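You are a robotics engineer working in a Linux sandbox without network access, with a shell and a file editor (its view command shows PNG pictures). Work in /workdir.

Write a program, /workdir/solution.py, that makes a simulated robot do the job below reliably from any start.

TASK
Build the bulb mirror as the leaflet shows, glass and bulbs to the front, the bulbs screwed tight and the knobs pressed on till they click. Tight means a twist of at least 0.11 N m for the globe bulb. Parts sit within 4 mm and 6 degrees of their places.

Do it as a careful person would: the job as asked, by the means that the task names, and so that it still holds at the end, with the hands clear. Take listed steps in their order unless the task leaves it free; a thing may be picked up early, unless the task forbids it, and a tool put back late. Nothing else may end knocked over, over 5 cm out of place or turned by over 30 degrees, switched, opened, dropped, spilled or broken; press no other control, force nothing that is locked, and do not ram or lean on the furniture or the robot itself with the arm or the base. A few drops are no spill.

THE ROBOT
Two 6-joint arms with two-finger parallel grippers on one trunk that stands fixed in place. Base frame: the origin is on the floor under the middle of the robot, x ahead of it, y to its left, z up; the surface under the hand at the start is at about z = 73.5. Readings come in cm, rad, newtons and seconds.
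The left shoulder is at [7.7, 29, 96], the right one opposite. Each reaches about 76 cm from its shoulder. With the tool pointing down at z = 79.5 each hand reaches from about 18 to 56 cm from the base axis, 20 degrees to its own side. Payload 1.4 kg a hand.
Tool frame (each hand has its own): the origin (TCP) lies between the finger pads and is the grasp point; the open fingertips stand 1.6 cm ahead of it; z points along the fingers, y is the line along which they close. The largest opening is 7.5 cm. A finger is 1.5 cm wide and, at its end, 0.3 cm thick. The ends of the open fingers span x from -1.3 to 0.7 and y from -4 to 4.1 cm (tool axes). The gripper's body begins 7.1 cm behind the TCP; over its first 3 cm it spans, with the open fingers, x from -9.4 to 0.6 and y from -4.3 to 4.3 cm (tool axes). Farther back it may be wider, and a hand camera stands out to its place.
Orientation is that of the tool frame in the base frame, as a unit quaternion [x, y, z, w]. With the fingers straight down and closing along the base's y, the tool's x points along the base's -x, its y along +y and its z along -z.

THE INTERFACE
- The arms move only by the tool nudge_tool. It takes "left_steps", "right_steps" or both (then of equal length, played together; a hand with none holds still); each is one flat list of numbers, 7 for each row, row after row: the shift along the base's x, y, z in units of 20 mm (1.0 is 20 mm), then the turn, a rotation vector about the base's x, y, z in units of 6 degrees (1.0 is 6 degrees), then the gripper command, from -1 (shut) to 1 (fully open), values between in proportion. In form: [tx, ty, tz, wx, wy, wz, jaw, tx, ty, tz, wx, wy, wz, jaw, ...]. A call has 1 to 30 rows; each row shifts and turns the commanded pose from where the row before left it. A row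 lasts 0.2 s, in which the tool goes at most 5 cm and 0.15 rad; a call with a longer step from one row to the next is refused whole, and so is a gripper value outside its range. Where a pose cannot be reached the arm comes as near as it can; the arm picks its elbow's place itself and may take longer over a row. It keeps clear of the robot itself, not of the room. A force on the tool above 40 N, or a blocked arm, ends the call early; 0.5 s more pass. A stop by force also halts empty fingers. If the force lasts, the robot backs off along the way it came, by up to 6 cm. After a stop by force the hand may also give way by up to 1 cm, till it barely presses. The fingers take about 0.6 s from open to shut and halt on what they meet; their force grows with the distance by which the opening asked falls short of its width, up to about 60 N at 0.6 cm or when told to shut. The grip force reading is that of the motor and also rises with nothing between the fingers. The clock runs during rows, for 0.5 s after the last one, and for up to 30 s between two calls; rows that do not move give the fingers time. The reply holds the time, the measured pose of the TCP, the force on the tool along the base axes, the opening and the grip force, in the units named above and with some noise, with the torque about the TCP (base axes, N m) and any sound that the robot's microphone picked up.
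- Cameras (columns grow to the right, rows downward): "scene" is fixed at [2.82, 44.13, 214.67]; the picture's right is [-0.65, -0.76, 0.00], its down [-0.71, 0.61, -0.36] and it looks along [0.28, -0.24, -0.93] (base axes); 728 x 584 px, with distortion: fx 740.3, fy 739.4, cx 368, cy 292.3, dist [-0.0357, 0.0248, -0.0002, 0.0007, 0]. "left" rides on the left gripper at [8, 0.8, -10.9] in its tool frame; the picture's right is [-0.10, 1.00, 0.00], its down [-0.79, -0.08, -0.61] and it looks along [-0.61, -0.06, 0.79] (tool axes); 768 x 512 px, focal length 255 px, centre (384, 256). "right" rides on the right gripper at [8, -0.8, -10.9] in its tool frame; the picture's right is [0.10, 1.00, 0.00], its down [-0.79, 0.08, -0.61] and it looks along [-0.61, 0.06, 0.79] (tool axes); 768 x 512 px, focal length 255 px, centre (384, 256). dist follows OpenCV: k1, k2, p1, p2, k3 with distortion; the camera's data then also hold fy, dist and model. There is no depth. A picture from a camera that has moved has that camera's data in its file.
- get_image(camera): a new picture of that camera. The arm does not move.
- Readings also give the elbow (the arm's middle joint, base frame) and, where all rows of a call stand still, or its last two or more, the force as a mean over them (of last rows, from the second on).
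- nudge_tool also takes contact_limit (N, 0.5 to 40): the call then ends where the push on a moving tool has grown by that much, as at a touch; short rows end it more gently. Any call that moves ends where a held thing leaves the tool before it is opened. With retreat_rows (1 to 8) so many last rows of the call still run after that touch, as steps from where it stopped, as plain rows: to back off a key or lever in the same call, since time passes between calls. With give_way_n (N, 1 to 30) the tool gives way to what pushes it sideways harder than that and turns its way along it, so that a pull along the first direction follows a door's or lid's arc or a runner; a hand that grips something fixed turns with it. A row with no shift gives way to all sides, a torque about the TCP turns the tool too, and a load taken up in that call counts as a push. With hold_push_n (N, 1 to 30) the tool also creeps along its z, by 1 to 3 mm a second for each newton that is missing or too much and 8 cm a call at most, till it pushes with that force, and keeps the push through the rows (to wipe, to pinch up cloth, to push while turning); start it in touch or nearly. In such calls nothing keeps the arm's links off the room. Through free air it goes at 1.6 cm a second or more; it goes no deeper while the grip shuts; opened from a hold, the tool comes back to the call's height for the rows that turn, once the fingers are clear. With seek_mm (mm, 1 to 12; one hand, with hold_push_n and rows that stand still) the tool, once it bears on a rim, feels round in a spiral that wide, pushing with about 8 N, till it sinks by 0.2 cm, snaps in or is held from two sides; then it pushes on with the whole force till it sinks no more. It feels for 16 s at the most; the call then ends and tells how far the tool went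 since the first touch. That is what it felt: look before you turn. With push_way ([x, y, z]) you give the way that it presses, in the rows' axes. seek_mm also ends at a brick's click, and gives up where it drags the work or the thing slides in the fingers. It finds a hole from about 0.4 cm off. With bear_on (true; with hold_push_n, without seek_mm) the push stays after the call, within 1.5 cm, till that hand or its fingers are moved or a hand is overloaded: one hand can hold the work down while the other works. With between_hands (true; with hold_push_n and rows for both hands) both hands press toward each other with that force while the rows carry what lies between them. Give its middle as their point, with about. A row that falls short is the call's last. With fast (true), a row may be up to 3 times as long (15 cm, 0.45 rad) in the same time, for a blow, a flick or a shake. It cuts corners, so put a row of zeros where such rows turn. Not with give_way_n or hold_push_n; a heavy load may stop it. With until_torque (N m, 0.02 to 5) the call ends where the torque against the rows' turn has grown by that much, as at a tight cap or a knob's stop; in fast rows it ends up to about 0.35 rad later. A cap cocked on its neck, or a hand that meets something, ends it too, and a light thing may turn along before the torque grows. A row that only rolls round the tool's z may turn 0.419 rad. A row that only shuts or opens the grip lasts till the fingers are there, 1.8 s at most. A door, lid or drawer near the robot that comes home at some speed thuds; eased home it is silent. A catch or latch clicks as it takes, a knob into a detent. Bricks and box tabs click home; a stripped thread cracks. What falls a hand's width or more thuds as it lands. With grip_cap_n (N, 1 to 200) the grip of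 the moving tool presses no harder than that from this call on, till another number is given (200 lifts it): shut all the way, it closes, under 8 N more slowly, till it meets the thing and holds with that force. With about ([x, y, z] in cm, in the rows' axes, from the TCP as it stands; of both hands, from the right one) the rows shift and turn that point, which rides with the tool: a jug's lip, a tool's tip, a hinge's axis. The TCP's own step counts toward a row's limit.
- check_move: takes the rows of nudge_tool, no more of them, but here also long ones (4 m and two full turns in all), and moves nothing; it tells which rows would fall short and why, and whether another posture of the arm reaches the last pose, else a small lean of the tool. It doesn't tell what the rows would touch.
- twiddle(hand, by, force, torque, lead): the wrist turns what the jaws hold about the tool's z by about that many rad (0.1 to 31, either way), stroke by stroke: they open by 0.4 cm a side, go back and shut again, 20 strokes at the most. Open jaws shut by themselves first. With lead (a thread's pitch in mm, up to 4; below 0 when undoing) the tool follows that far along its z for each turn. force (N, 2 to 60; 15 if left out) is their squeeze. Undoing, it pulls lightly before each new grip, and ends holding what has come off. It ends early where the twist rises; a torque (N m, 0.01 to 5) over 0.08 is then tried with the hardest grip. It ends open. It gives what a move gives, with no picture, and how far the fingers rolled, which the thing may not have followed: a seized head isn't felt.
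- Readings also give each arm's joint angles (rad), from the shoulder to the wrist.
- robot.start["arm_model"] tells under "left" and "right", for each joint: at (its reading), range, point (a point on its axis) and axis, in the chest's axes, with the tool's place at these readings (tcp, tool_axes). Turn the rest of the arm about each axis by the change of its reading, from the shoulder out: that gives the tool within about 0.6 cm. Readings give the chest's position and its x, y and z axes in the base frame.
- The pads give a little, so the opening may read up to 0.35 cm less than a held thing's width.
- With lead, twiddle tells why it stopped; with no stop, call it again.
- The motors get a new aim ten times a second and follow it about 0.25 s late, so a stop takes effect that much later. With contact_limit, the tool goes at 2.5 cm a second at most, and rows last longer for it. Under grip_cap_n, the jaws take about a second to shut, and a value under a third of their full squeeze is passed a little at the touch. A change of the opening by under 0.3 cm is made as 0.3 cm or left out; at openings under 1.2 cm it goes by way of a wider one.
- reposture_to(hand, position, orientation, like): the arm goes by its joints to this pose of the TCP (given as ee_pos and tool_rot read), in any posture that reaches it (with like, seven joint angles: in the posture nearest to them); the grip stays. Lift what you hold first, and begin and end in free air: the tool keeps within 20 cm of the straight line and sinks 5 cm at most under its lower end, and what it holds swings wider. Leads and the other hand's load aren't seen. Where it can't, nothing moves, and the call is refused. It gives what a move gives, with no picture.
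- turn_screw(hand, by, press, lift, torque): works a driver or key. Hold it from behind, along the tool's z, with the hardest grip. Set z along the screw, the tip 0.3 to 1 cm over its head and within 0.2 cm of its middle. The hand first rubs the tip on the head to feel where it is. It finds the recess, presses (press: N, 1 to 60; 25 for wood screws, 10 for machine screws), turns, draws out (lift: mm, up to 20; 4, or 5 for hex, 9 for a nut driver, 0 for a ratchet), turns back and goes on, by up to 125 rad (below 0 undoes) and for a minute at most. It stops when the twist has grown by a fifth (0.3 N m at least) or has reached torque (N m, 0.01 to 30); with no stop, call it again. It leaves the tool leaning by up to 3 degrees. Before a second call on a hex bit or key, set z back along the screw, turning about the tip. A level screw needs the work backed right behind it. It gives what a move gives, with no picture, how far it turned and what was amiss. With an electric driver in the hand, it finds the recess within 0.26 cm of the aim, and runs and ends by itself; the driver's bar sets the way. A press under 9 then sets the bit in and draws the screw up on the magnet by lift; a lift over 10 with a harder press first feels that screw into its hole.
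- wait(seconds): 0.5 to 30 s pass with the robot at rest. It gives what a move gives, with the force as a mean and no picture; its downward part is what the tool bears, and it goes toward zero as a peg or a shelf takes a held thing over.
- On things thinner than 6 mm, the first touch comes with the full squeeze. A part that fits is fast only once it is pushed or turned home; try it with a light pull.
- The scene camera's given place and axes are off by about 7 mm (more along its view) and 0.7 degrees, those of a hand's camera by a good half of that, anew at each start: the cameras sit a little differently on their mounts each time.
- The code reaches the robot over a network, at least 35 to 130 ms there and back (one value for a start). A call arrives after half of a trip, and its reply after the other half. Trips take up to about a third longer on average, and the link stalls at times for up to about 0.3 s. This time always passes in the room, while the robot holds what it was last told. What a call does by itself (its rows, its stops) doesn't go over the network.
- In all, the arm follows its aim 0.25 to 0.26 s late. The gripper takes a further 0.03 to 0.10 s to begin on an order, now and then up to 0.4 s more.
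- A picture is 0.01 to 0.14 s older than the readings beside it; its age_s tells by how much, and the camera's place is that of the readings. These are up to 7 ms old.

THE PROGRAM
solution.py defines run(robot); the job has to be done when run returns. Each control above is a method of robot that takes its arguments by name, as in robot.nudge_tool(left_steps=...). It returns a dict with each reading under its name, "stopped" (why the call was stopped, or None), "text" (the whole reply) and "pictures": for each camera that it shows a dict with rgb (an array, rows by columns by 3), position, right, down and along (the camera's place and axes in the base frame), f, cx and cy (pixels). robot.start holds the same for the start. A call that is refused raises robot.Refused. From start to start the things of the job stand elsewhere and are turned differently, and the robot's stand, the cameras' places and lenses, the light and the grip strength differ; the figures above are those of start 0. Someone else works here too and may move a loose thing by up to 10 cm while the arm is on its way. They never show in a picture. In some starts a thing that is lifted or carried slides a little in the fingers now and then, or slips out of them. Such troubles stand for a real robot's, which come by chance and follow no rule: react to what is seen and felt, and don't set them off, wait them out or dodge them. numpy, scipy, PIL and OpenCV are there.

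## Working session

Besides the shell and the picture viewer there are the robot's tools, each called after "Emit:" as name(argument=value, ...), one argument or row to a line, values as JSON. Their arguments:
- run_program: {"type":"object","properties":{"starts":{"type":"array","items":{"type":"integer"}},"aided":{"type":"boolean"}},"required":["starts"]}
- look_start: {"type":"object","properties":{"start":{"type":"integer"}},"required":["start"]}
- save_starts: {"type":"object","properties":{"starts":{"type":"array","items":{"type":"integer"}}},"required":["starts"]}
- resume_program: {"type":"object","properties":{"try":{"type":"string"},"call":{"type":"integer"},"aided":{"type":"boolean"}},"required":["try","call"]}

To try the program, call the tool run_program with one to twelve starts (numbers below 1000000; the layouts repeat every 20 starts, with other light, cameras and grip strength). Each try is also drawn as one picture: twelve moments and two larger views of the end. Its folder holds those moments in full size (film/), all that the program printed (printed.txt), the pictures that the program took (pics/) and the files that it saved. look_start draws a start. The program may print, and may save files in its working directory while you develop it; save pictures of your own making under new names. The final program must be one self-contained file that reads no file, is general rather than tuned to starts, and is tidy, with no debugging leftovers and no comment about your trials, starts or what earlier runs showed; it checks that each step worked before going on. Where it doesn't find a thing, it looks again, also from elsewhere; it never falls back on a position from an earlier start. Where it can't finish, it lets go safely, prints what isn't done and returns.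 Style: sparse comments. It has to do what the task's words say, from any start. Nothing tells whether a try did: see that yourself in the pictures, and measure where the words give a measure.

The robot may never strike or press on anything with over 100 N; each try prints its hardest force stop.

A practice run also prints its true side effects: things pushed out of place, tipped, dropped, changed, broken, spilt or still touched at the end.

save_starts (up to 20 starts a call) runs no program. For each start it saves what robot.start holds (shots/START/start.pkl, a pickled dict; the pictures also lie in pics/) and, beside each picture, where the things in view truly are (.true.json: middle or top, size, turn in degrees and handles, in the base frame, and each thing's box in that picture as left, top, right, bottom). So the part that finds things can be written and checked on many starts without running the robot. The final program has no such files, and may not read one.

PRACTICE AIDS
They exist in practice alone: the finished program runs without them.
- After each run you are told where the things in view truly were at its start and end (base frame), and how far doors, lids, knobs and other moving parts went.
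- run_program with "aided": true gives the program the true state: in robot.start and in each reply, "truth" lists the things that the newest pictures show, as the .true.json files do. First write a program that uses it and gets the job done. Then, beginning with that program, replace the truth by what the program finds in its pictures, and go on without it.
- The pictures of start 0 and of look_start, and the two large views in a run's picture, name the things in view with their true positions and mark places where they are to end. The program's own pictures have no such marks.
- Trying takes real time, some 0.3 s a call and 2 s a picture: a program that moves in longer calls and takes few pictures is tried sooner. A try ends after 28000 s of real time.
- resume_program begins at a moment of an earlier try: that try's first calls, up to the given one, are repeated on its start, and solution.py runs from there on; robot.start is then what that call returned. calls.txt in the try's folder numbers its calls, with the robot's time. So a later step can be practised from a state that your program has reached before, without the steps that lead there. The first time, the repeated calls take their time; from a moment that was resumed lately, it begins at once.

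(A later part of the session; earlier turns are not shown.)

```bash
cd /workdir; ls; ls src dev; wc -l src/*.py dev/*.py; ls runs | tail -20
```

```text
dev
pics
runs
shots
solution.py
src
start0
v
dev:
S.pkl
S2.pkl
aid.py
ba.py
ba2.py
base0.py
common.py
crops.py
dbg.py
e1.py
e2.py
e3.py
ed.py
fing.pkl
fing.py
kfit.py
kfit2.py
kin.py
last.sh
lay.py
lib.py
mk.sh
mock.py
mont.py
ortho.py
ov.py
ov0.py
plan0.py
plot.py
shape0.py
smoke.sh
t.py
vis0.py
x1.py
x2.py
x3.py
x4.py
x5.py
x6.py

src:
a_geom.py
b_shape.py
c_see.py
d_arm.py
e_rig.py
g_grasp.py
h_plan.py
i_hands.py
   178 src/a_geom.py
   222 src/b_shape.py
   291 src/c_see.py
    89 src/d_arm.py
   269 src/e_rig.py
   187 src/g_grasp.py
   218 src/h_plan.py
   310 src/i_hands.py
    21 dev/aid.py
    55 dev/ba.py
    59 dev/ba2.py
    91 dev/base0.py
    60 dev/common.py
     9 dev/crops.py
    64 dev/dbg.py
    13 dev/e1.py
    35 dev/e2.py
    28 dev/e3.py
     4 dev/ed.py
    64 dev/fing.py
    42 dev/kfit.py
    39 dev/kfit2.py
    20 dev/kin.py
    17 dev/lay.py
     4 dev/lib.py
    30 dev/mock.py
    14 dev/mont.py
    13 dev/ortho.py
    16 dev/ov.py
    26 dev/ov0.py
    21 dev/plan0.py
    10 dev/plot.py
    81 dev/shape0.py
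    27 dev/t.py
    30 dev/vis0.py
    22 dev/x1.py
    15 dev/x2.py
    19 dev/x3.py
    12 dev/x4.py
    21 dev/x5.py
     5 dev/x6.py
  2751 total
002_start0
003_start0
004_start15
004_start2
004_start5
004_start9
005_start8
006_start8
007_start8
008_start8
009_start7
009_start8
010_start14
011_start14
012_start7
012_start8
013_start14
013_start9
014_start14
014_start9
```

```bash
cd /workdir; cat src/a_geom.py src/b_shape.py
```

```text
"""Builds the bulb mirror with two arms, guided by the hand cameras. Lengths are in cm."""
import itertools

import cv2
import numpy as np
from scipy.spatial.distance import cdist
from scipy.spatial.transform import Rotation

DEG = np.pi / 180
X, Y, Z = np.eye(3)
EYE = np.eye(4)
TABLE = 73.5


class Failed(Exception):
    """A step could not be done."""


class Blocked(Failed):
    """An arm cannot get somewhere."""


class NoPlan(Failed):
    """No grasp or place serves."""


# ---------------------------------------------------------------- poses

def norm(v):
    return np.linalg.norm(v, axis=-1)


def unit(v):
    v = np.asarray(v, float)
    return v / np.maximum(norm(v), 1e-12)[..., None]


def move(x, y=None, z=None):
    p = np.asarray(x, float) if y is None else np.stack(np.broadcast_arrays(x, y, z), -1)
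    T = np.broadcast_to(EYE, p.shape[:-1] + (4, 4)).copy()
    T[..., :3, 3] = p
    return T


def turn(axis, angle):
    c, s = np.cos(angle), np.sin(angle)
    i, j = (axis + 1) % 3, (axis + 2) % 3
    T = np.broadcast_to(EYE, np.shape(c) + (4, 4)).copy()
    T[..., i, i], T[..., i, j], T[..., j, i], T[..., j, j] = c, -s, s, c
    return T


def rx(degrees):
    return turn(0, np.multiply(degrees, DEG))


def ry(degrees):
    return turn(1, np.multiply(degrees, DEG))


def rz(degrees):
    return turn(2, np.multiply(degrees, DEG))


def frame(R, p):
    T = move(p)
    T[..., :3, :3] = R
    return T


def inv(T):
    R = np.swapaxes(T[..., :3, :3], -1, -2)
    return frame(R, -(R @ T[..., :3, 3:])[..., 0])


def apply(T, points):
    return np.asarray(points, float) @ np.swapaxes(T[..., :3, :3], -1, -2) + T[..., :3, 3]


def exp6(d):
    return frame(cv2.Rodrigues(np.array(d[3:], float))[0], d[:3])


def log6(T):
    return np.r_[T[:3, 3], Rotation.from_matrix(T[:3, :3]).as_rotvec()]


def difference(T, T0):
    """Shift and turn, in the base's axes, that take T0 to T."""
    return np.r_[T[:3, 3] - T0[:3, 3], Rotation.from_matrix(T[:3, :3] @ T0[:3, :3].T).as_rotvec()]


def adjoint(T):
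    R = T[:3, :3]
    return np.block([[R, np.cross(T[:3, 3], R.T).T], [np.zeros((3, 3)), R]])


def spread(shift, degrees):
    return np.r_[np.broadcast_to(shift, 3), np.broadcast_to(degrees, 3) * DEG]


def heading(v):
    return np.arctan2(v[..., 1], v[..., 0]) / DEG


def wrap(degrees, period=360):
    return (degrees + period / 2) % period - period / 2


def grid(*axes):
    return [a.ravel() for a in np.meshgrid(*[np.asarray(a, float) for a in axes], indexing='ij')]


def tool(p, yaw=0, pitch=0, roll=0):
    """Tool pose at p: pitch 0 points down, 90 along the yaw with the camera underneath."""
    return move(p) @ rz(yaw) @ ry(180 - np.asarray(pitch)) @ rz(roll)


# ---------------------------------------------------------------- arm kinematics

LOW = np.array([-2.583, -1.536, 0.035, -1.536, 0.035, -2.059])
HIGH = np.array([3.019, 2.059, 3.054, 1.536, 3.107, 2.059])
UPPER, FORE, FORE_BEND = 26.4, np.hypot(24.5, 6), np.arctan2(6, 24.5)
FLANGE = move(16.63, 0, -4.4) @ ry(90)
LINKS = [move(2, 0, 0), move(0, 0, UPPER), move(24.5, 0, 6), move(7.4, 0, 0)]


def chain(side, q):
    """Frames of the six joints and of the tool."""
    C = [move(6, 30 * side, 96) @ turn(2, -side * q[..., 0])]
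    C.append(C[-1] @ LINKS[0] @ turn(1, q[..., 1]))
    C.append(C[-1] @ LINKS[1] @ turn(1, q[..., 2] - np.pi / 2))
    C.append(C[-1] @ LINKS[2] @ turn(1, q[..., 3]))
    C.append(C[-1] @ LINKS[3] @ turn(2, side * (q[..., 4] - np.pi / 2)))
    C.append(C[-1] @ turn(0, -side * q[..., 5]))
    return np.stack(C + [C[-1] @ FLANGE], -3)


def forward(side, q):
    return chain(side, q)[..., 6, :, :]


def inverse(side, T):
    """Joint angles for tool poses; NaN where the arm is too short."""
    W = T @ inv(FLANGE)
    w = W[..., :3, 3] - (6, 30 * side, 96)
    azimuth = np.arctan2(w[..., 1], w[..., 0])
    M = turn(2, -azimuth) @ W
    dip = np.arctan2(-M[..., 2, 0], M[..., 0, 0])
    x = np.hypot(w[..., 0], w[..., 1]) - 2 - 7.4 * np.cos(dip)
    z = w[..., 2] + 7.4 * np.sin(dip)
    d = np.hypot(x, z)
    with np.errstate(invalid='ignore', divide='ignore'):
        q2 = np.pi / 2 - np.arctan2(z, x) - np.arccos((UPPER ** 2 + d * d - FORE ** 2) / (2 * UPPER * d))
        q3 = np.pi - np.arccos((UPPER ** 2 + FORE ** 2 - d * d) / (2 * UPPER * FORE)) + FORE_BEND
        q4 = wrap(dip - q2 - q3 + np.pi / 2, 2 * np.pi)
    q5 = side * np.arcsin(np.clip(M[..., 1, 0], -1, 1)) + np.pi / 2
    return np.stack([-side * azimuth, q2, q3, q4, q5, -side * np.arctan2(-M[..., 1, 2], M[..., 1, 1])], -1)


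def joint_room(q):
    """Degrees to the nearest joint limit or to a straight elbow."""
    room = np.minimum(q - LOW, HIGH - q).min(-1)
    return np.nan_to_num(np.minimum(room, (q[..., 2] - 0.55) / 2), nan=-9) / DEG


def joint_twists(side, C):
    """Motion about the origin that each joint causes, as a 6 x 6 matrix."""
    axes = np.array([-side * C[0, :3, 2], C[1, :3, 1], C[2, :3, 1], C[3, :3, 1],
                     side * C[4, :3, 2], -side * C[5, :3, 0]])
    return np.vstack([np.cross(C[:6, :3, 3], axes).T, axes.T])


def levers(C):
    """Level distances from the shoulder, elbow and wrist to the hand, on which gravity pulls."""
    hand = C[..., 5, :3, 3] + 5 * C[..., 5, :3, 0]
    reach = ((hand[..., None, :] - C[..., :6, :3, 3]) * C[..., :1, :3, 0]).sum(-1)
    return (reach - (0, 30, 25, 7, 0, 0)) * (0, 1, 1, 1, 0, 0)


# ---------------------------------------------------------------- shapes of the things

class Shape:
    """Edges that a camera can match, and rounded boxes that hide or obstruct."""

    def __init__(self):
        self.creases, self.flanks, self.balls, self.solids, self.groups = [], [], [], [], 0

    def line(self, a, b, n1, n2=None, weight=1.0, trim=0.15):
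        a, b = np.array(a, float), np.array(b, float)
        length, along = norm(b - a), unit(b - a)
        count = int(min(4 + length * 1.2, length * 4 + 1))
        self.groups += 1
        for u in trim + (length - 2 * trim) * (np.arange(count) + 0.5) / count:
            self.creases.append(np.r_[a + along * u, along, n1, n1 if n2 is None else n2,
                                      weight, length / count, self.groups])

    def ring(self, T, radius, n1=(0, 1), n2=None, weight=1.0, count=18):
        """A circle about the z of T between two faces, whose normals are (radial, axial)."""
        n2 = n2 or n1
        for k in range(count):
            out, along, up, centre = (T @ rz(360 * k / count))[:3].T
            self.groups += k % (count // 2) == 0
            self.creases.append(np.r_[centre + out * radius, along, out * n1[0] + up * n1[1],
                                      out * n2[0] + up * n2[1], weight, 6.28 * radius / count, self.groups])

    def cone(self, T, r0, h0, r1, h1, weight=1.0):
        length = np.hypot(h1 - h0, r1 - r0)
        count = int(length / 0.3 + 1.5)
        self.groups += 2
        for u in 0.1 + 0.8 * (np.arange(count) + 0.5) / count:
            self.flanks.append(np.r_[apply(T, Z * (h0 + (h1 - h0) * u)), T[:3, 2], r0 + (r1 - r0) * u,
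                                     (r0 - r1) / (h1 - h0), weight, length / count, self.groups])

    def solid(self, low, high, rounding=0.0):
        low, high = np.array(low, float), np.array(high, float)
        self.solids.append(np.r_[(low + high) / 2, np.maximum((high - low) / 2 - rounding, 0), rounding])

    def box(self, low, high, weight=1.0):
        self.solid(low, high)
        axes = np.eye(3)
        for k, si, sj in itertools.product(range(3), (-1, 1), (-1, 1)):
            i, j = (k + 1) % 3, (k + 2) % 3
            a = np.array(low, float)
            a[i], a[j] = (low, high)[si > 0][i], (low, high)[sj > 0][j]
            self.line(a, a + axes[k] * (high[k] - low[k]), axes[i] * si, axes[j] * sj, weight)

    def outline(self, T, half_x, half_y, weight=1.0, trim=0.3):
        corners = apply(T, np.array([(-1, -1, 0), (1, -1, 0), (1, 1, 0), (-1, 1, 0)]) * (half_x, half_y, 0))
        for k in range(4):
            self.line(corners[k - 1], corners[k], T[:3, 2], None, weight, trim)

    def finish(self):
        self.creases = np.reshape(self.creases, (-1, 15))
        self.flanks = np.reshape(self.flanks, (-1, 11))
        self.solids = np.reshape(self.solids, (-1, 7))
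        probes = []
        for s in self.solids:
            steps = [np.linspace(-h, h, int(h / 1.3 + 2) if h > 0.25 else 1) for h in s[3:6]]
            points = np.stack(grid(*steps), 1)
            points = points[(abs(abs(points) - s[3:6]) < 0.26).sum(1) >= 2]
            probes += [np.r_[s[:3] + p, s[6]] for p in points]
        self.probes = np.reshape(probes, (-1, 4))
        return self

    def edges(self, eye):
        """Rows of point, tangent, weight, spacing and group of the edges that face the eye."""
        E = self.creases
        sight = unit(eye - E[:, :3])
        facing = np.maximum((sight * E[:, 6:9]).sum(1), (sight * E[:, 9:12]).sum(1))
        rows = [np.c_[E[:, :6], E[:, 12:]][facing > 0.1]]
        F = self.flanks
        axis = F[:, 3:6]
        height = ((eye - F[:, :3]) * axis).sum(1)
        radial = eye - F[:, :3] - height[:, None] * axis
        cos = ((F[:, 6] - F[:, 7] * height) / (norm(radial) + 1e-9))[:, None]
        for sign in (0, 1):
            sin = (2 * sign - 1) * np.sqrt(np.maximum(1 - cos ** 2, 0))
            out = unit(radial) * cos + np.cross(axis, unit(radial)) * sin
            rows.append(np.c_[F[:, :3] + out * F[:, 6:7], unit(axis - out * F[:, 7:8]), F[:, 8:10],
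                              F[:, 10] - sign][abs(cos[:, 0]) < 0.9])
        for radius in self.balls:
            a, k = unit(eye), np.arange(36)
            u = unit(np.cross(a, (0.3, 0.5, 0.81)))
            out = u * np.cos(k * np.pi / 18)[:, None] + np.cross(a, u) * np.sin(k * np.pi / 18)[:, None]
            sin = min(radius / norm(eye), 0.99)
            points = radius * (a * sin + out * np.sqrt(1 - sin ** 2))
            rows.append(np.c_[points, np.cross(a, out), np.tile((1, radius * 0.17), (36, 1)),
                              self.groups + 1 + k // 12][points[:, 2] > -0.85 * radius])
        return np.vstack(rows)


BASE_TOP, POCKET_X, POCKET_Y, POCKET_DEPTH = 2.97, 10.5, 2.2, 2.2
SHAFT_X, SHAFT_Y, SHAFT_TOP = 3.95, -3.0, 4.1
POST_TOP, STUD_TOP, GROOVE_Y = 18.2, 23.1, 0.4
PANE_WIDTH, PANE_HEIGHT = 18.4, 15.9
MOUTH, BULB_TIP, BULB_RADIUS = -2.8, 4.4, 2.0
SOCKETS = {'post': [move(0, MOUTH, z) @ rx(90) for z in (6.8, 14.4)],
           'rail': [move(x, MOUTH, 0) @ rx(90) for x in (-4, 4)]}
TRAY_FLOOR = 0.4
NESTS = [move(x, y, 4.98) for y in (-5.5, 2.0) for x in (7.4, 0, -7.4)]
PANE_SLOT = move(0, 11.5, 0.7)


def add_sockets(s, kind):
    for T in SOCKETS[kind]:
        s.ring(T, 1.13, (0, 1), (1, 0), 0.7)
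        s.ring(T @ move(0, 0, -0.2), 0.68, weight=0.5, count=14)
        s.solid(T[:3, 3] - (1.1, 0, 1.1), T[:3, 3] + (1.1, 1.5, 1.1), 0.6)


def base_shape():
    s = Shape()
    s.box((-14.5, -6, 0), (14.5, 6, BASE_TOP))
    for sign in (-1, 1):
        s.outline(move(sign * POCKET_X, POCKET_Y, BASE_TOP - 0.14), 1.82, 1.52)
        s.cone(move(sign * SHAFT_X, SHAFT_Y, 0), 0.3, BASE_TOP, 0.3, SHAFT_TOP - 0.15, 0.3)
    return s.finish()


def post_shape():
    s = Shape()
    s.box((-1.8, -1.5, 0), (1.8, 1.5, POST_TOP))
    s.cone(EYE, 0.46, POST_TOP, 0.46, STUD_TOP - 0.3)
    s.solid((-0.45, -0.45, POST_TOP), (0.45, 0.45, STUD_TOP), 0.3)
    add_sockets(s, 'post')
    return s.finish()


def rail_shape():
    s = Shape()
    s.box((-12.3, -1.5, -1.8), (12.3, 1.5, 1.8))
    add_sockets(s, 'rail')
    for x, flip in itertools.product((-POCKET_X, POCKET_X), (0, 180)):
        s.ring(move(x, 0, 0) @ rx(flip) @ move(0, 0, 1.65), 0.5, weight=0.5, count=12)
    return s.finish()


def pane_shape():
    s = Shape()
    s.box((-PANE_WIDTH / 2, -0.2, 0), (PANE_WIDTH / 2, 0.2, PANE_HEIGHT), 0.7)
    return s.finish()


def bulb_shape():
    s = Shape()
    s.balls.append(BULB_RADIUS)
    s.cone(EYE, 0.65, 0.3 - BULB_TIP, 0.65, -2.7)
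    s.solid(-np.full(3, BULB_RADIUS), np.full(3, BULB_RADIUS), BULB_RADIUS)
    s.solid((-0.65, -0.65, -BULB_TIP), (0.65, 0.65, -1), 0.5)
    return s.finish()


def knob_shape():
    s = Shape()
    s.ring(move(0, 0, 1.82), 0.96)
    s.ring(EYE, 1.2, (1, 0), weight=0.5)
    s.cone(EYE, 1.2, 0, 1.2, 1.6)
    s.solid((-1.15, -1.15, 0), (1.15, 1.15, 1.8), 0.6)
    return s.finish()


def finial_shape():
    s = Shape()
    s.ring(EYE, 0.92, (1, 0), weight=0.5)
    s.cone(EYE, 0.92, 0, 0.92, 1.4)
    s.ring(move(0, 0, 2.5), 1.05, (1, 0.2), weight=0.7)
    s.ring(move(0, 0, 3.25), 0.58, weight=0.5, count=12)
    s.solid((-1, -1, 0), (1, 1, 3.3), 0.7)
    return s.finish()


def tray_shape(with_bulbs):
    s = Shape()
    s.outline(move(0, 0, 1.55), 12.95, 15.95, 0.4, 2.5)
    s.solid((-13, -16, -1), (13, 16, TRAY_FLOOR))
    for sign in (-1, 1):
        s.solid((sign * 12.7 - 0.3, -16, 0), (sign * 12.7 + 0.3, 16, 1.6))
        s.solid((-13, sign * 15.7 - 0.3, 0), (13, sign * 15.7 + 0.3, 1.6))
    if with_bulbs:
        s.box((-9.9, -8.0, 0), (9.9, 4.5, 1.85), 0.5)
        s.box((-11.2, 9.8, 0), (11.2, 13.2, 2.6), 0.5)
    return s.finish()


def finger_shape(side, gap):
    """Outline of a hand's own fingers as its camera sees them."""
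    s = Shape()
    strokes = [(-1, [(0.71, -0.2, 0.91), (0.67, -0.63, -1.35), (0.71, -2.34, -5.49)]),
               (1, [(0.66, 0.25, 1.03), (0.7, 0.67, -1.42), (0.62, 2.28, -5.05), (0.51, 2.37, -7.25)])]
    if gap > 7:
        strokes += [(-1, [(-0.62, 0.23, 0.59), (-5.85, -0.23, -4.69)]),
                    (1, [(-0.85, -0.06, 1.07), (-4.9, 0.22, -3.23)]),
                    (1, [(1.01, -1.44, -6.65), (0.99, -3.37, -6.64)]),
                    (0, [(0.27, -1.87, -7.25), (0.26, 0.2, -7.25)])]
    for finger, points in strokes:
        points = (np.array(points) + Y * finger * gap / 2) * (1, side, 1)
            s.line(a, b, X - Z)
    return s.finish()


SHAPES = {'base': base_shape(), 'post': post_shape(), 'rail': rail_shape(), 'pane': pane_shape(),
          'bulb': bulb_shape(), 'knob': knob_shape(), 'finial': finial_shape(),
          'frame tray': tray_shape(False), 'bulb tray': tray_shape(True)}


def arm_spheres(gap):
    """Link, centre, radius and extra berth of spheres that cover an arm."""
    rows = [(1, 0, 0, z, 4.3, 1.2) for z in (0, 7, 14, 20, 26.4)]
    rows += [(2, x, 0, 6, 3.5, 1.2) for x in (2, 8, 14, 19)] + [(2, 24.5, 0, 5, 3.6, 1.2)]
    rows += [(3, 3, 0, 2, 3.6, 1), (3, 7.4, 0, 5.5, 3.9, 1), (4, 0, 0, 0, 3.6, 1), (4, 3.5, 0, 0, 3.2, 1)]
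    rows += [(6, -4.4, 0, -11, 3.3, 0.6), (6, 8.9, 0, -12.4, 2.3, 0.6)]
    rows += [(6, x, 0, -13, 1.2, 0.6) for x in (0.5, 3, 5.5)]
    rows += [(6, x, y, -8.4, 1.8, 0.5) for x in (-0.9, -4.4, -7.8) for y in (-2.8, 0, 2.8)]
    fingers = [(1.4, 0.2, (-1.1, -0.3, 0.5)), (0.5, 0.24, (-1.8, -0.7, 0.45)), (-0.5, 0.3, (-2.6, -1.1, 0.4)),
               (-1.6, 0.4, (-3.3, -1.5, 0.3)), (-3, 0.7, (-3.9, 0)), (-4.6, 1.05, (-6, -3.2, -0.3)),
               (-6.2, 1.2, (-8.4, -4.4, -0.5))]
    rows += [(6, x, sign * (gap / 2 + r), z, r, 0) for z, r, xs in fingers for x in xs for sign in (-1, 1)]
    return np.array(rows)
```

```bash
cd /workdir; cat src/c_see.py src/d_arm.py
```

```text
# ---------------------------------------------------------------- pictures

FOCAL, CENTRE = 254.8, np.array([383.5, 255.5])


def nominal_mount(side):
    along = unit([-0.609, -0.06 * side, 0.791])
    right = unit([-0.0975 * side, 0.995, 0])
    right = unit(right - along * (along @ right))
    return frame(np.array([right, np.cross(along, right), along]).T, (8.02, 0.8 * side, -10.96))


def project(camera, points):
    local = (points - camera[:3, 3]) @ camera[:3, :3]
    return local[..., :2] / np.maximum(local[..., 2:], 0.5) * FOCAL + CENTRE, local[..., 2]


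def sample(image, uv):
    count = uv.size // 2
    flat = np.zeros((count // 1000 + 1) * 2000, np.float32)
    flat[:uv.size] = uv.ravel()
    out = cv2.remap(image, flat.reshape(-1, 1000, 2), None, cv2.INTER_LINEAR, borderMode=cv2.BORDER_REPLICATE)
    return out.reshape((-1,) + image.shape[2:])[:count].reshape(uv.shape[:-1] + image.shape[2:])


def hand_mask(mount, gap):
    mask = np.zeros((512, 768), np.uint8)
    tip = [(0.7, 0, 1.6), (0.7, 0.3, 1.6), (-1.3, 0, 1.6), (0.7, 0.67, -1.4), (0.7, 0, -1.4), (-3.2, 0, -1.4)]
    root = tip[3:] + [(0.7, 2.4, -5.1), (0.7, 2.5, -7.3), (0.7, 0, -7.3), (-8, 0, -6)]
    body = [(0.9, 4.5, -6.5), (0.9, 4.5, -10), (-2, 3, -16), (0.9, -4.5, -6.5), (0.9, -4.5, -10), (-2, -3, -16)]
    hulls = [(np.array(part) + Y * gap / 2) * (1, sign, 1) for part in (tip, root) for sign in (-1, 1)]
    for hull in hulls + [np.array(body)]:
        cv2.fillConvexPoly(mask, cv2.convexHull(project(mount, hull)[0].astype(np.int32)), 255)
    mask = cv2.dilate(mask, np.ones((7, 7)))
    mask[:3] = mask[-3:] = mask[:, :3] = mask[:, -3:] = 255
    return mask


def blocked(eye, points, boxes, pad):
    """Which points lie behind one of the boxes (rows: rotation, centre, half size, rounding)."""
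    R, centre, half, rounding = boxes[:, :9].reshape(-1, 3, 3), boxes[:, 9:12], boxes[:, 12:15], boxes[:, 15]
    length = norm(points - eye)
    ray = unit(points - eye) @ R + 1e-9
    start = (eye - centre)[:, None] @ R
    reach = (half + (rounding + pad)[:, None])[:, None]
    a, b = (-reach - start) / ray, (reach - start) / ray
    enter, leave = np.minimum(a, b).max(2), np.maximum(a, b).min(2)
    nearest = start - ray * (ray * start).sum(2, keepdims=True)
    inside = norm(nearest) < (norm(half) + rounding + pad)[:, None]
    deep = np.where(half.any(1)[:, None], enter, -(ray * start).sum(2) - 0.5 * rounding[:, None])
    return (inside & (enter < leave) & (leave > 0) & (deep < length - np.maximum(0.1, 4 * pad)[:, None])).any(0)


class View:
    """One picture of a hand camera."""

    def __init__(self, arm, rgb):
        self.arm, self.rgb, self.camera, self.matches = arm, rgb, None, {}
        self.image = cv2.GaussianBlur(np.sqrt(rgb.astype(np.float32) + 8) * 16, (0, 0), 0.6)
        self.mask = hand_mask(arm.mount, arm.gap)
        self.fields = {}

    def field(self, blur):
        """Edge strength and doubled edge angle, as a vector for each pixel."""
        if not self.fields:
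            grey = self.image.mean(2, keepdims=True)
            image = grey + 2 * (self.image - grey)
            gx, gy = (cv2.Sobel(image, -1, *d) / 8 for d in ((1, 0), (0, 1)))
            v = np.stack([(gx * gx - gy * gy).mean(2), 2 * (gx * gy).mean(2)], 2)
            self.fields[0] = v / (norm(v) + 30)[..., None]
        if blur not in self.fields:
            self.fields[blur] = cv2.GaussianBlur(self.fields[0], (0, 0), blur)
        return self.fields[blur]

    def peaks(self, uv, normal, reach):
        """Offsets and strengths of the image's edges along the normals."""
        s = np.arange(-reach - 1, reach + 1.01, 0.5)
        along = normal[:, ::-1] * (-1, 1)
        spots = uv[:, None, None] + s[:, None, None] * normal[:, None, None]
        profile = sample(self.image, spots + np.arange(-1.5, 2)[:, None] * along[:, None, None]).mean(2)
        step = profile[:, 2:] - profile[:, :-2]
        grey = step.mean(2)
        size = np.sqrt(grey ** 2 + 4 * ((step - grey[..., None]) ** 2).mean(2))
        a, b, c = size[:, :-2], size[:, 1:-1], size[:, 2:]
        strength = b * ((b >= a) & (b > c))
        offset = s[2:-2] + np.clip(0.25 * (a - c) / np.minimum(a - 2 * b + c, -1e-6), -0.3, 0.3)
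        best = np.argsort(-strength, 1)[:, :4]
        strength = np.take_along_axis(strength, best, 1)
        return np.take_along_axis(offset, best, 1), strength ** 2 / (strength ** 2 + 30)


class Outline:
    """The edges of a shape as a camera, given in the shape's frame, should see them."""

    def __init__(self, rows, camera):
        P = rows[:, :3]
        self.uv, depth = project(camera, P)
        self.normal = unit((np.cross(P - camera[:3, 3], rows[:, 3:6]) @ camera[:3, :3])[:, :2])
        slope = (self.uv - CENTRE) / FOCAL
        pull = (camera[:3, :2].T - slope[:, :, None] * camera[:3, 2]) * (FOCAL / depth)[:, None, None]
        self.flow = np.concatenate([pull, np.cross(P[:, None], pull)], 2)
        self.J = (self.normal[:, :, None] * self.flow).sum(1)
        pixels = norm(project(camera, P + rows[:, 3:6] * rows[:, 7:8])[0] - self.uv)
        group = rows[:, 8].astype(int)
        # Points of one edge share their errors, so an edge counts as few measurements.
        length = np.bincount(group, pixels)[group] + 1e-9
        self.count = rows[:, 6] * pixels / length * 3 * length / (length + 25)
        self.weight = rows[:, 6] * pixels / np.sqrt(1 + length / 40)
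        self.noise = 0.4 ** 2 + (0.02 * FOCAL / depth) ** 2


def coarse_guesses(view, outline, root, rng):
    """Twists, in units of the prior's root, that put the outline on edges of the picture."""
    pick = rng.choice(len(outline.uv), 90, p=outline.weight / outline.weight.sum())
    flow, (nx, ny) = outline.flow[pick] @ root, outline.normal[pick].T
    doubled = np.stack([nx * nx - ny * ny, 2 * nx * ny], 1)
    scale = np.sqrt((flow ** 2).sum(1).mean(0))
    guesses = rng.normal(size=(2500, 6)) * 1.25
    for blur, keep in ((3.0, 60), (2.0, 40), (1.2, 40)):
        spots = outline.uv[pick] + (flow @ guesses.T).transpose(2, 0, 1)
        score = (sample(view.field(blur), spots) * doubled).sum(2).mean(1)
        best = guesses[np.argsort(-score * np.exp(-0.012 * (guesses ** 2).sum(1)))[:keep]]
        guesses = np.repeat(best, 25, 0) + rng.normal(size=(keep * 25, 6)) * np.minimum(0.6 * blur / scale, 0.5)
    chosen = []
    for guess in best:
        if all(norm((guess - other) * scale) > 4 for other in chosen):
            chosen.append(guess)
    return chosen[:4]


def refine(view, rows, camera, root, guess, widths):
    """Fits the edges from one guess; gives the score, the twist and the picture's information on it."""
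    for width in widths:
        outline = Outline(rows, inv(exp6(root @ guess)) @ camera)
        offset, strength = view.peaks(outline.uv, outline.normal, np.ceil(2.2 * width))
        J, start, index = outline.J @ root, guess, np.arange(len(rows))
        for sigma in width * np.array([1, 0.85, 0.7, 0.6]):
            fit = strength * np.exp(-0.5 * ((offset - (J @ (guess - start))[:, None]) / sigma) ** 2)
            best = fit.argmax(1)
            trust, target = fit[index, best], offset[index, best] + J @ start
            w = trust * outline.count / outline.noise
            guess = np.linalg.solve(J.T @ (J * w[:, None]) + np.eye(6), J.T @ (w * target))
    evidence = outline.J.T @ (w * target)
    score = trust @ outline.weight / outline.weight.sum()
    return score, guess, outline.J.T @ (outline.J * w[:, None]), evidence


# ---------------------------------------------------------------- what is known

class Thing:
    """A part or tray, placed in the frame of a hand, of another thing or of the robot's base."""

    def __init__(self, kind, shape=None):
        self.kind, self.shape = kind, shape or SHAPES[kind]
        self.parent, self.local, self.slot = None, EYE, None
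        self.known = self.fitted = False

    def pose(self):
        return self.local if self.parent is None else self.parent.pose() @ self.local

    def jacobian(self, size):
        H = np.zeros((6, size)) if self.parent is None else self.parent.jacobian(size)
        H[:, self.slot] += adjoint(self.pose())
        return H

    def correct(self, d):
        self.local = self.local @ exp6(d)

    def boxes(self, T=None):
        T, solids = self.pose() if T is None else T, self.shape.solids
        return np.c_[np.tile(T[:3, :3].ravel(), (len(solids), 1)), apply(T, solids[:, :3]), solids[:, 3:]]


class Belief:
    """One Kalman filter over the errors of both arms and the poses of all things."""

    def __init__(self):
        self.P, self.arms, self.things = np.zeros((0, 0)), [], []
        self.rng = np.random.default_rng(1)

    def enrol(self, member, sigma):
        size = len(self.P)
        member.slot = slice(size, size + len(sigma))
        self.P = np.pad(self.P, (0, len(sigma)))
        self.P[member.slot, member.slot] = np.diag(np.square(sigma))

    def add(self, kind, shape=None):
        thing = Thing(kind, shape)
        self.enrol(thing, np.zeros(6))
        self.things.append(thing)
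        return thing

    def put(self, thing, parent, local, sigma, about=None):
        """Forgets where the thing was; sigma is in the axes of about, a frame of the parent."""
        thing.parent, thing.local, thing.known = parent, local, True
        self.P[thing.slot] = self.P[:, thing.slot] = 0
        self.loosen(thing, sigma, about)

    def loosen(self, thing, sigma, about=None):
        A = adjoint(inv(thing.local) @ (move(thing.local[:3, 3]) if about is None else about)) * sigma
        self.P[thing.slot, thing.slot] += A @ A.T

    def respin(self, thing, twin):
        """Swaps a thing's pose for one that looks the same."""
        A = adjoint(inv(twin))
        thing.local = thing.local @ twin
        self.P[thing.slot] = A @ self.P[thing.slot]
        self.P[:, thing.slot] = self.P[:, thing.slot] @ A.T

    def doubt(self, thing, other, point):
        """Covariance of a point of a thing against another thing or a hand."""
        H = thing.jacobian(len(self.P)) - other.jacobian(len(self.P))
        H = H[:3] + np.cross(H[3:].T, point).T
        return H @ self.P @ H.T

    def relative(self, thing, arm):
        """How the state moves the thing against the arm's camera, in the thing's frame."""
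        size = len(self.P)
        return adjoint(inv(thing.pose())) @ (thing.jacobian(size) - arm.camera_jacobian(size))

    def update(self, H, information, evidence):
        PH = self.P @ H.T
        gain = PH @ np.linalg.inv(np.eye(len(H)) + information @ H @ PH)
        step = gain @ evidence
        self.P -= gain @ information @ PH.T
        self.P = (self.P + self.P.T) / 2
        for member in self.arms + self.things:
            member.correct(step[member.slot])

    def visible(self, view, thing):
        arm, T = view.arm, thing.pose()
        camera = arm.camera()
        eye = camera[:3, 3]
        rows = thing.shape.edges(apply(inv(T), eye))
        points = apply(T, rows[:, :3])
        uv, depth = project(camera, points)
        keep = (depth > 2) & (depth < 70) & (abs(uv - CENTRE) < CENTRE - 3).all(1)
        if thing.kind == 'fingers':
            return rows[keep]
        keep &= (sample(view.mask, uv) == 0) & (points[:, 2] > TABLE + TRAY_FLOOR + 0.25)
        if keep.any():
            parts = [(t.boxes(), -0.12 if t is thing else -0.08 if t.parent is thing or t is thing.parent else 0.08)
                     for t in self.things if t.known]
            parts += [(other.boxes(), 0.2) for other in self.arms if other is not arm]
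            pad = np.concatenate([np.full(len(boxes), pad) for boxes, pad in parts])
            keep[keep] = ~blocked(eye, points[keep], np.vstack([boxes for boxes, _ in parts]), pad)
        return rows[keep]

    def match(self, view, thing):
        """Best fit of a thing in a picture, or None where too little of it is in view."""
        rows = self.visible(view, thing)
        if len(rows) < 10:
            return None
        camera = inv(thing.pose()) @ view.arm.camera()
        outline = Outline(rows, camera)
        if outline.weight.sum() < 18:
            return None
        H = self.relative(thing, view.arm)
        S = H @ self.P @ H.T + np.diag(spread(0.003, 0.01) ** 2)
        L = np.linalg.cholesky(S)
        flow = outline.flow.reshape(-1, 6) @ L
        root = L @ np.linalg.eigh(flow.T @ flow)[1]
        doubt = np.sqrt((flow ** 2).sum(1).mean())
        guesses = [np.zeros(6)] + (coarse_guesses(view, outline, root, self.rng) if doubt > 1.3 else [])
        fits = [refine(view, rows, camera, root, guess, (2.6, 1.6)) for guess in guesses]
        score, guess, information, evidence = max(fits, key=lambda f: f[0] * np.exp(-0.008 * f[1] @ f[1]))
        return Match(score, norm(guess), doubt, outline.weight.sum(), root @ guess, (H, information, evidence))

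    def observe(self, view, things=None):
        """Corrects the belief by a picture; gives each thing's match."""
        camera, matches = view.arm.camera(), {}

        def rank(thing):
            return np.trace(self.P[thing.slot, thing.slot][:3, :3]) + 0.05 / (1 + len(thing.shape.probes))

        for thing in sorted(things or [t for t in self.things if t.known and t.kind != 'fingers'], key=rank):
            if norm(thing.pose()[:3, 3] - camera[:3, 3]) < 65 and (found := self.match(view, thing)):
                matches[thing] = found
                if found.good:
                    self.update(*found.measurement)
        view.camera = view.arm.camera()
        return matches


class Match:
    def __init__(self, score, surprise, doubt, size, twist, measurement):
        self.score, self.surprise, self.doubt, self.size = score, surprise, doubt, size
        self.twist, self.measurement = twist, measurement
        self.good = score > 0.4 and surprise < 5.5


# ---------------------------------------------------------------- arms

PLAY = np.array([[0.04, 0.18, 0.11, 0.6, 0.52, 0.5], [0, 0.006, 0.004, 0.02, 0, 0]]) * DEG
SLACK = np.array([0.06, 0.06, 0.08, 0.15, 0.15, 0.18]) * DEG
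SAG = np.array([0, 0.012, 0.035, 0.02, 0, 0]) * DEG


class Arm:
    """Readings and the estimated true geometry of one arm."""

    def __init__(self, belief, name):
        self.name, self.side, self.belief = name, 1 if name == 'left' else -1, belief
        self.errors = np.array([np.zeros(6), np.zeros(6), SAG, np.zeros(6)])
        self.root, self.mount = EYE, nominal_mount(self.side)
        self.shoulder = move(6, 30 * self.side, 90)
        self.q = self.goal = self.aim = self.play = self.force = self.torque = self.cached = None
        self.way, self.gap, self.jaw = np.zeros(6), 7.5, 1.0
        sigma = [np.array([1, 1.5, 2, 3, 2.2, 2.2]) * DEG, SLACK, SAG * 0.8, np.full(6, 0.08 * DEG),
                 spread((0.9, 0.6, 0.5), 0.45), spread(0.27, 0.25)]
        belief.enrol(self, np.concatenate(sigma))
        belief.arms.append(self)

    def read(self, R, position):
        self.q, self.cached = inverse(self.side, frame(R, position)), None

    def anchor(self):
        """Takes the arm to be resting where it was told to, so that the next rows cancel its lag."""
        self.play = PLAY[0] + PLAY[1] * levers(chain(self.side, self.q))
        self.goal, self.aim = self.q, self.q + self.play * self.way

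    def error(self, q):
        offset, slack, sag, backlash = self.errors
        return offset + slack + sag * levers(chain(self.side, q)) + backlash * self.way

    def frames(self, q=None):
        if q is not None:
            return self.root @ chain(self.side, q + self.error(q))
        if self.cached is None:
            self.cached = self.frames(self.q)
        return self.cached

    def pose(self, q=None):
        return self.frames(q)[..., 6, :, :]

    def camera(self):
        return self.pose() @ self.mount

    def solve(self, T):
        """Readings at which the tool truly is at T."""
        true = inverse(self.side, inv(self.root) @ T)
        return true - self.error(true - self.errors[0])

    def jacobian(self, size):
        J = joint_twists(self.side, self.frames())
        H = np.zeros((6, size))
        H[:, self.slot][:, :30] = np.hstack([J, J, J * levers(chain(self.side, self.q)), J * self.way,
                                            adjoint(self.root @ self.shoulder)])
        return H

    def camera_jacobian(self, size):
        H = self.jacobian(size)
        H[:, self.slot][:, 30:] = adjoint(self.camera())
        return H

    def correct(self, d):
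        self.errors = self.errors + d[:24].reshape(4, 6)
        self.root = self.root @ self.shoulder @ exp6(d[24:30]) @ inv(self.shoulder)
        self.mount, self.cached = self.mount @ exp6(d[30:]), None

    def age(self, travel):
        """What the model doesn't explain changes as the arm travels."""
        keep, P = np.exp(-(travel + 0.3 * DEG) / (25 * DEG)), self.belief.P
        slack = slice(self.slot.start + 6, self.slot.start + 12)
        self.errors[1] *= keep
        P[slack] *= keep
        P[:, slack] *= keep
        P[slack, slack] += np.diag((1 - keep ** 2) * SLACK ** 2)
        self.cached = None

    def spheres(self, C, gap=None):
        table = arm_spheres(self.gap if gap is None else gap)
        T = C[..., table[:, 0].astype(int), :, :]
        return (T[..., :3, :3] @ table[:, 1:4, None])[..., 0] + T[..., :3, 3], table[:, 4], table[:, 5]

    def boxes(self, q=None):
        centres, radii, _ = self.spheres(self.frames(q))
        return np.c_[np.tile(np.eye(3).ravel(), (len(radii), 1)), centres, 0 * centres, radii]
```

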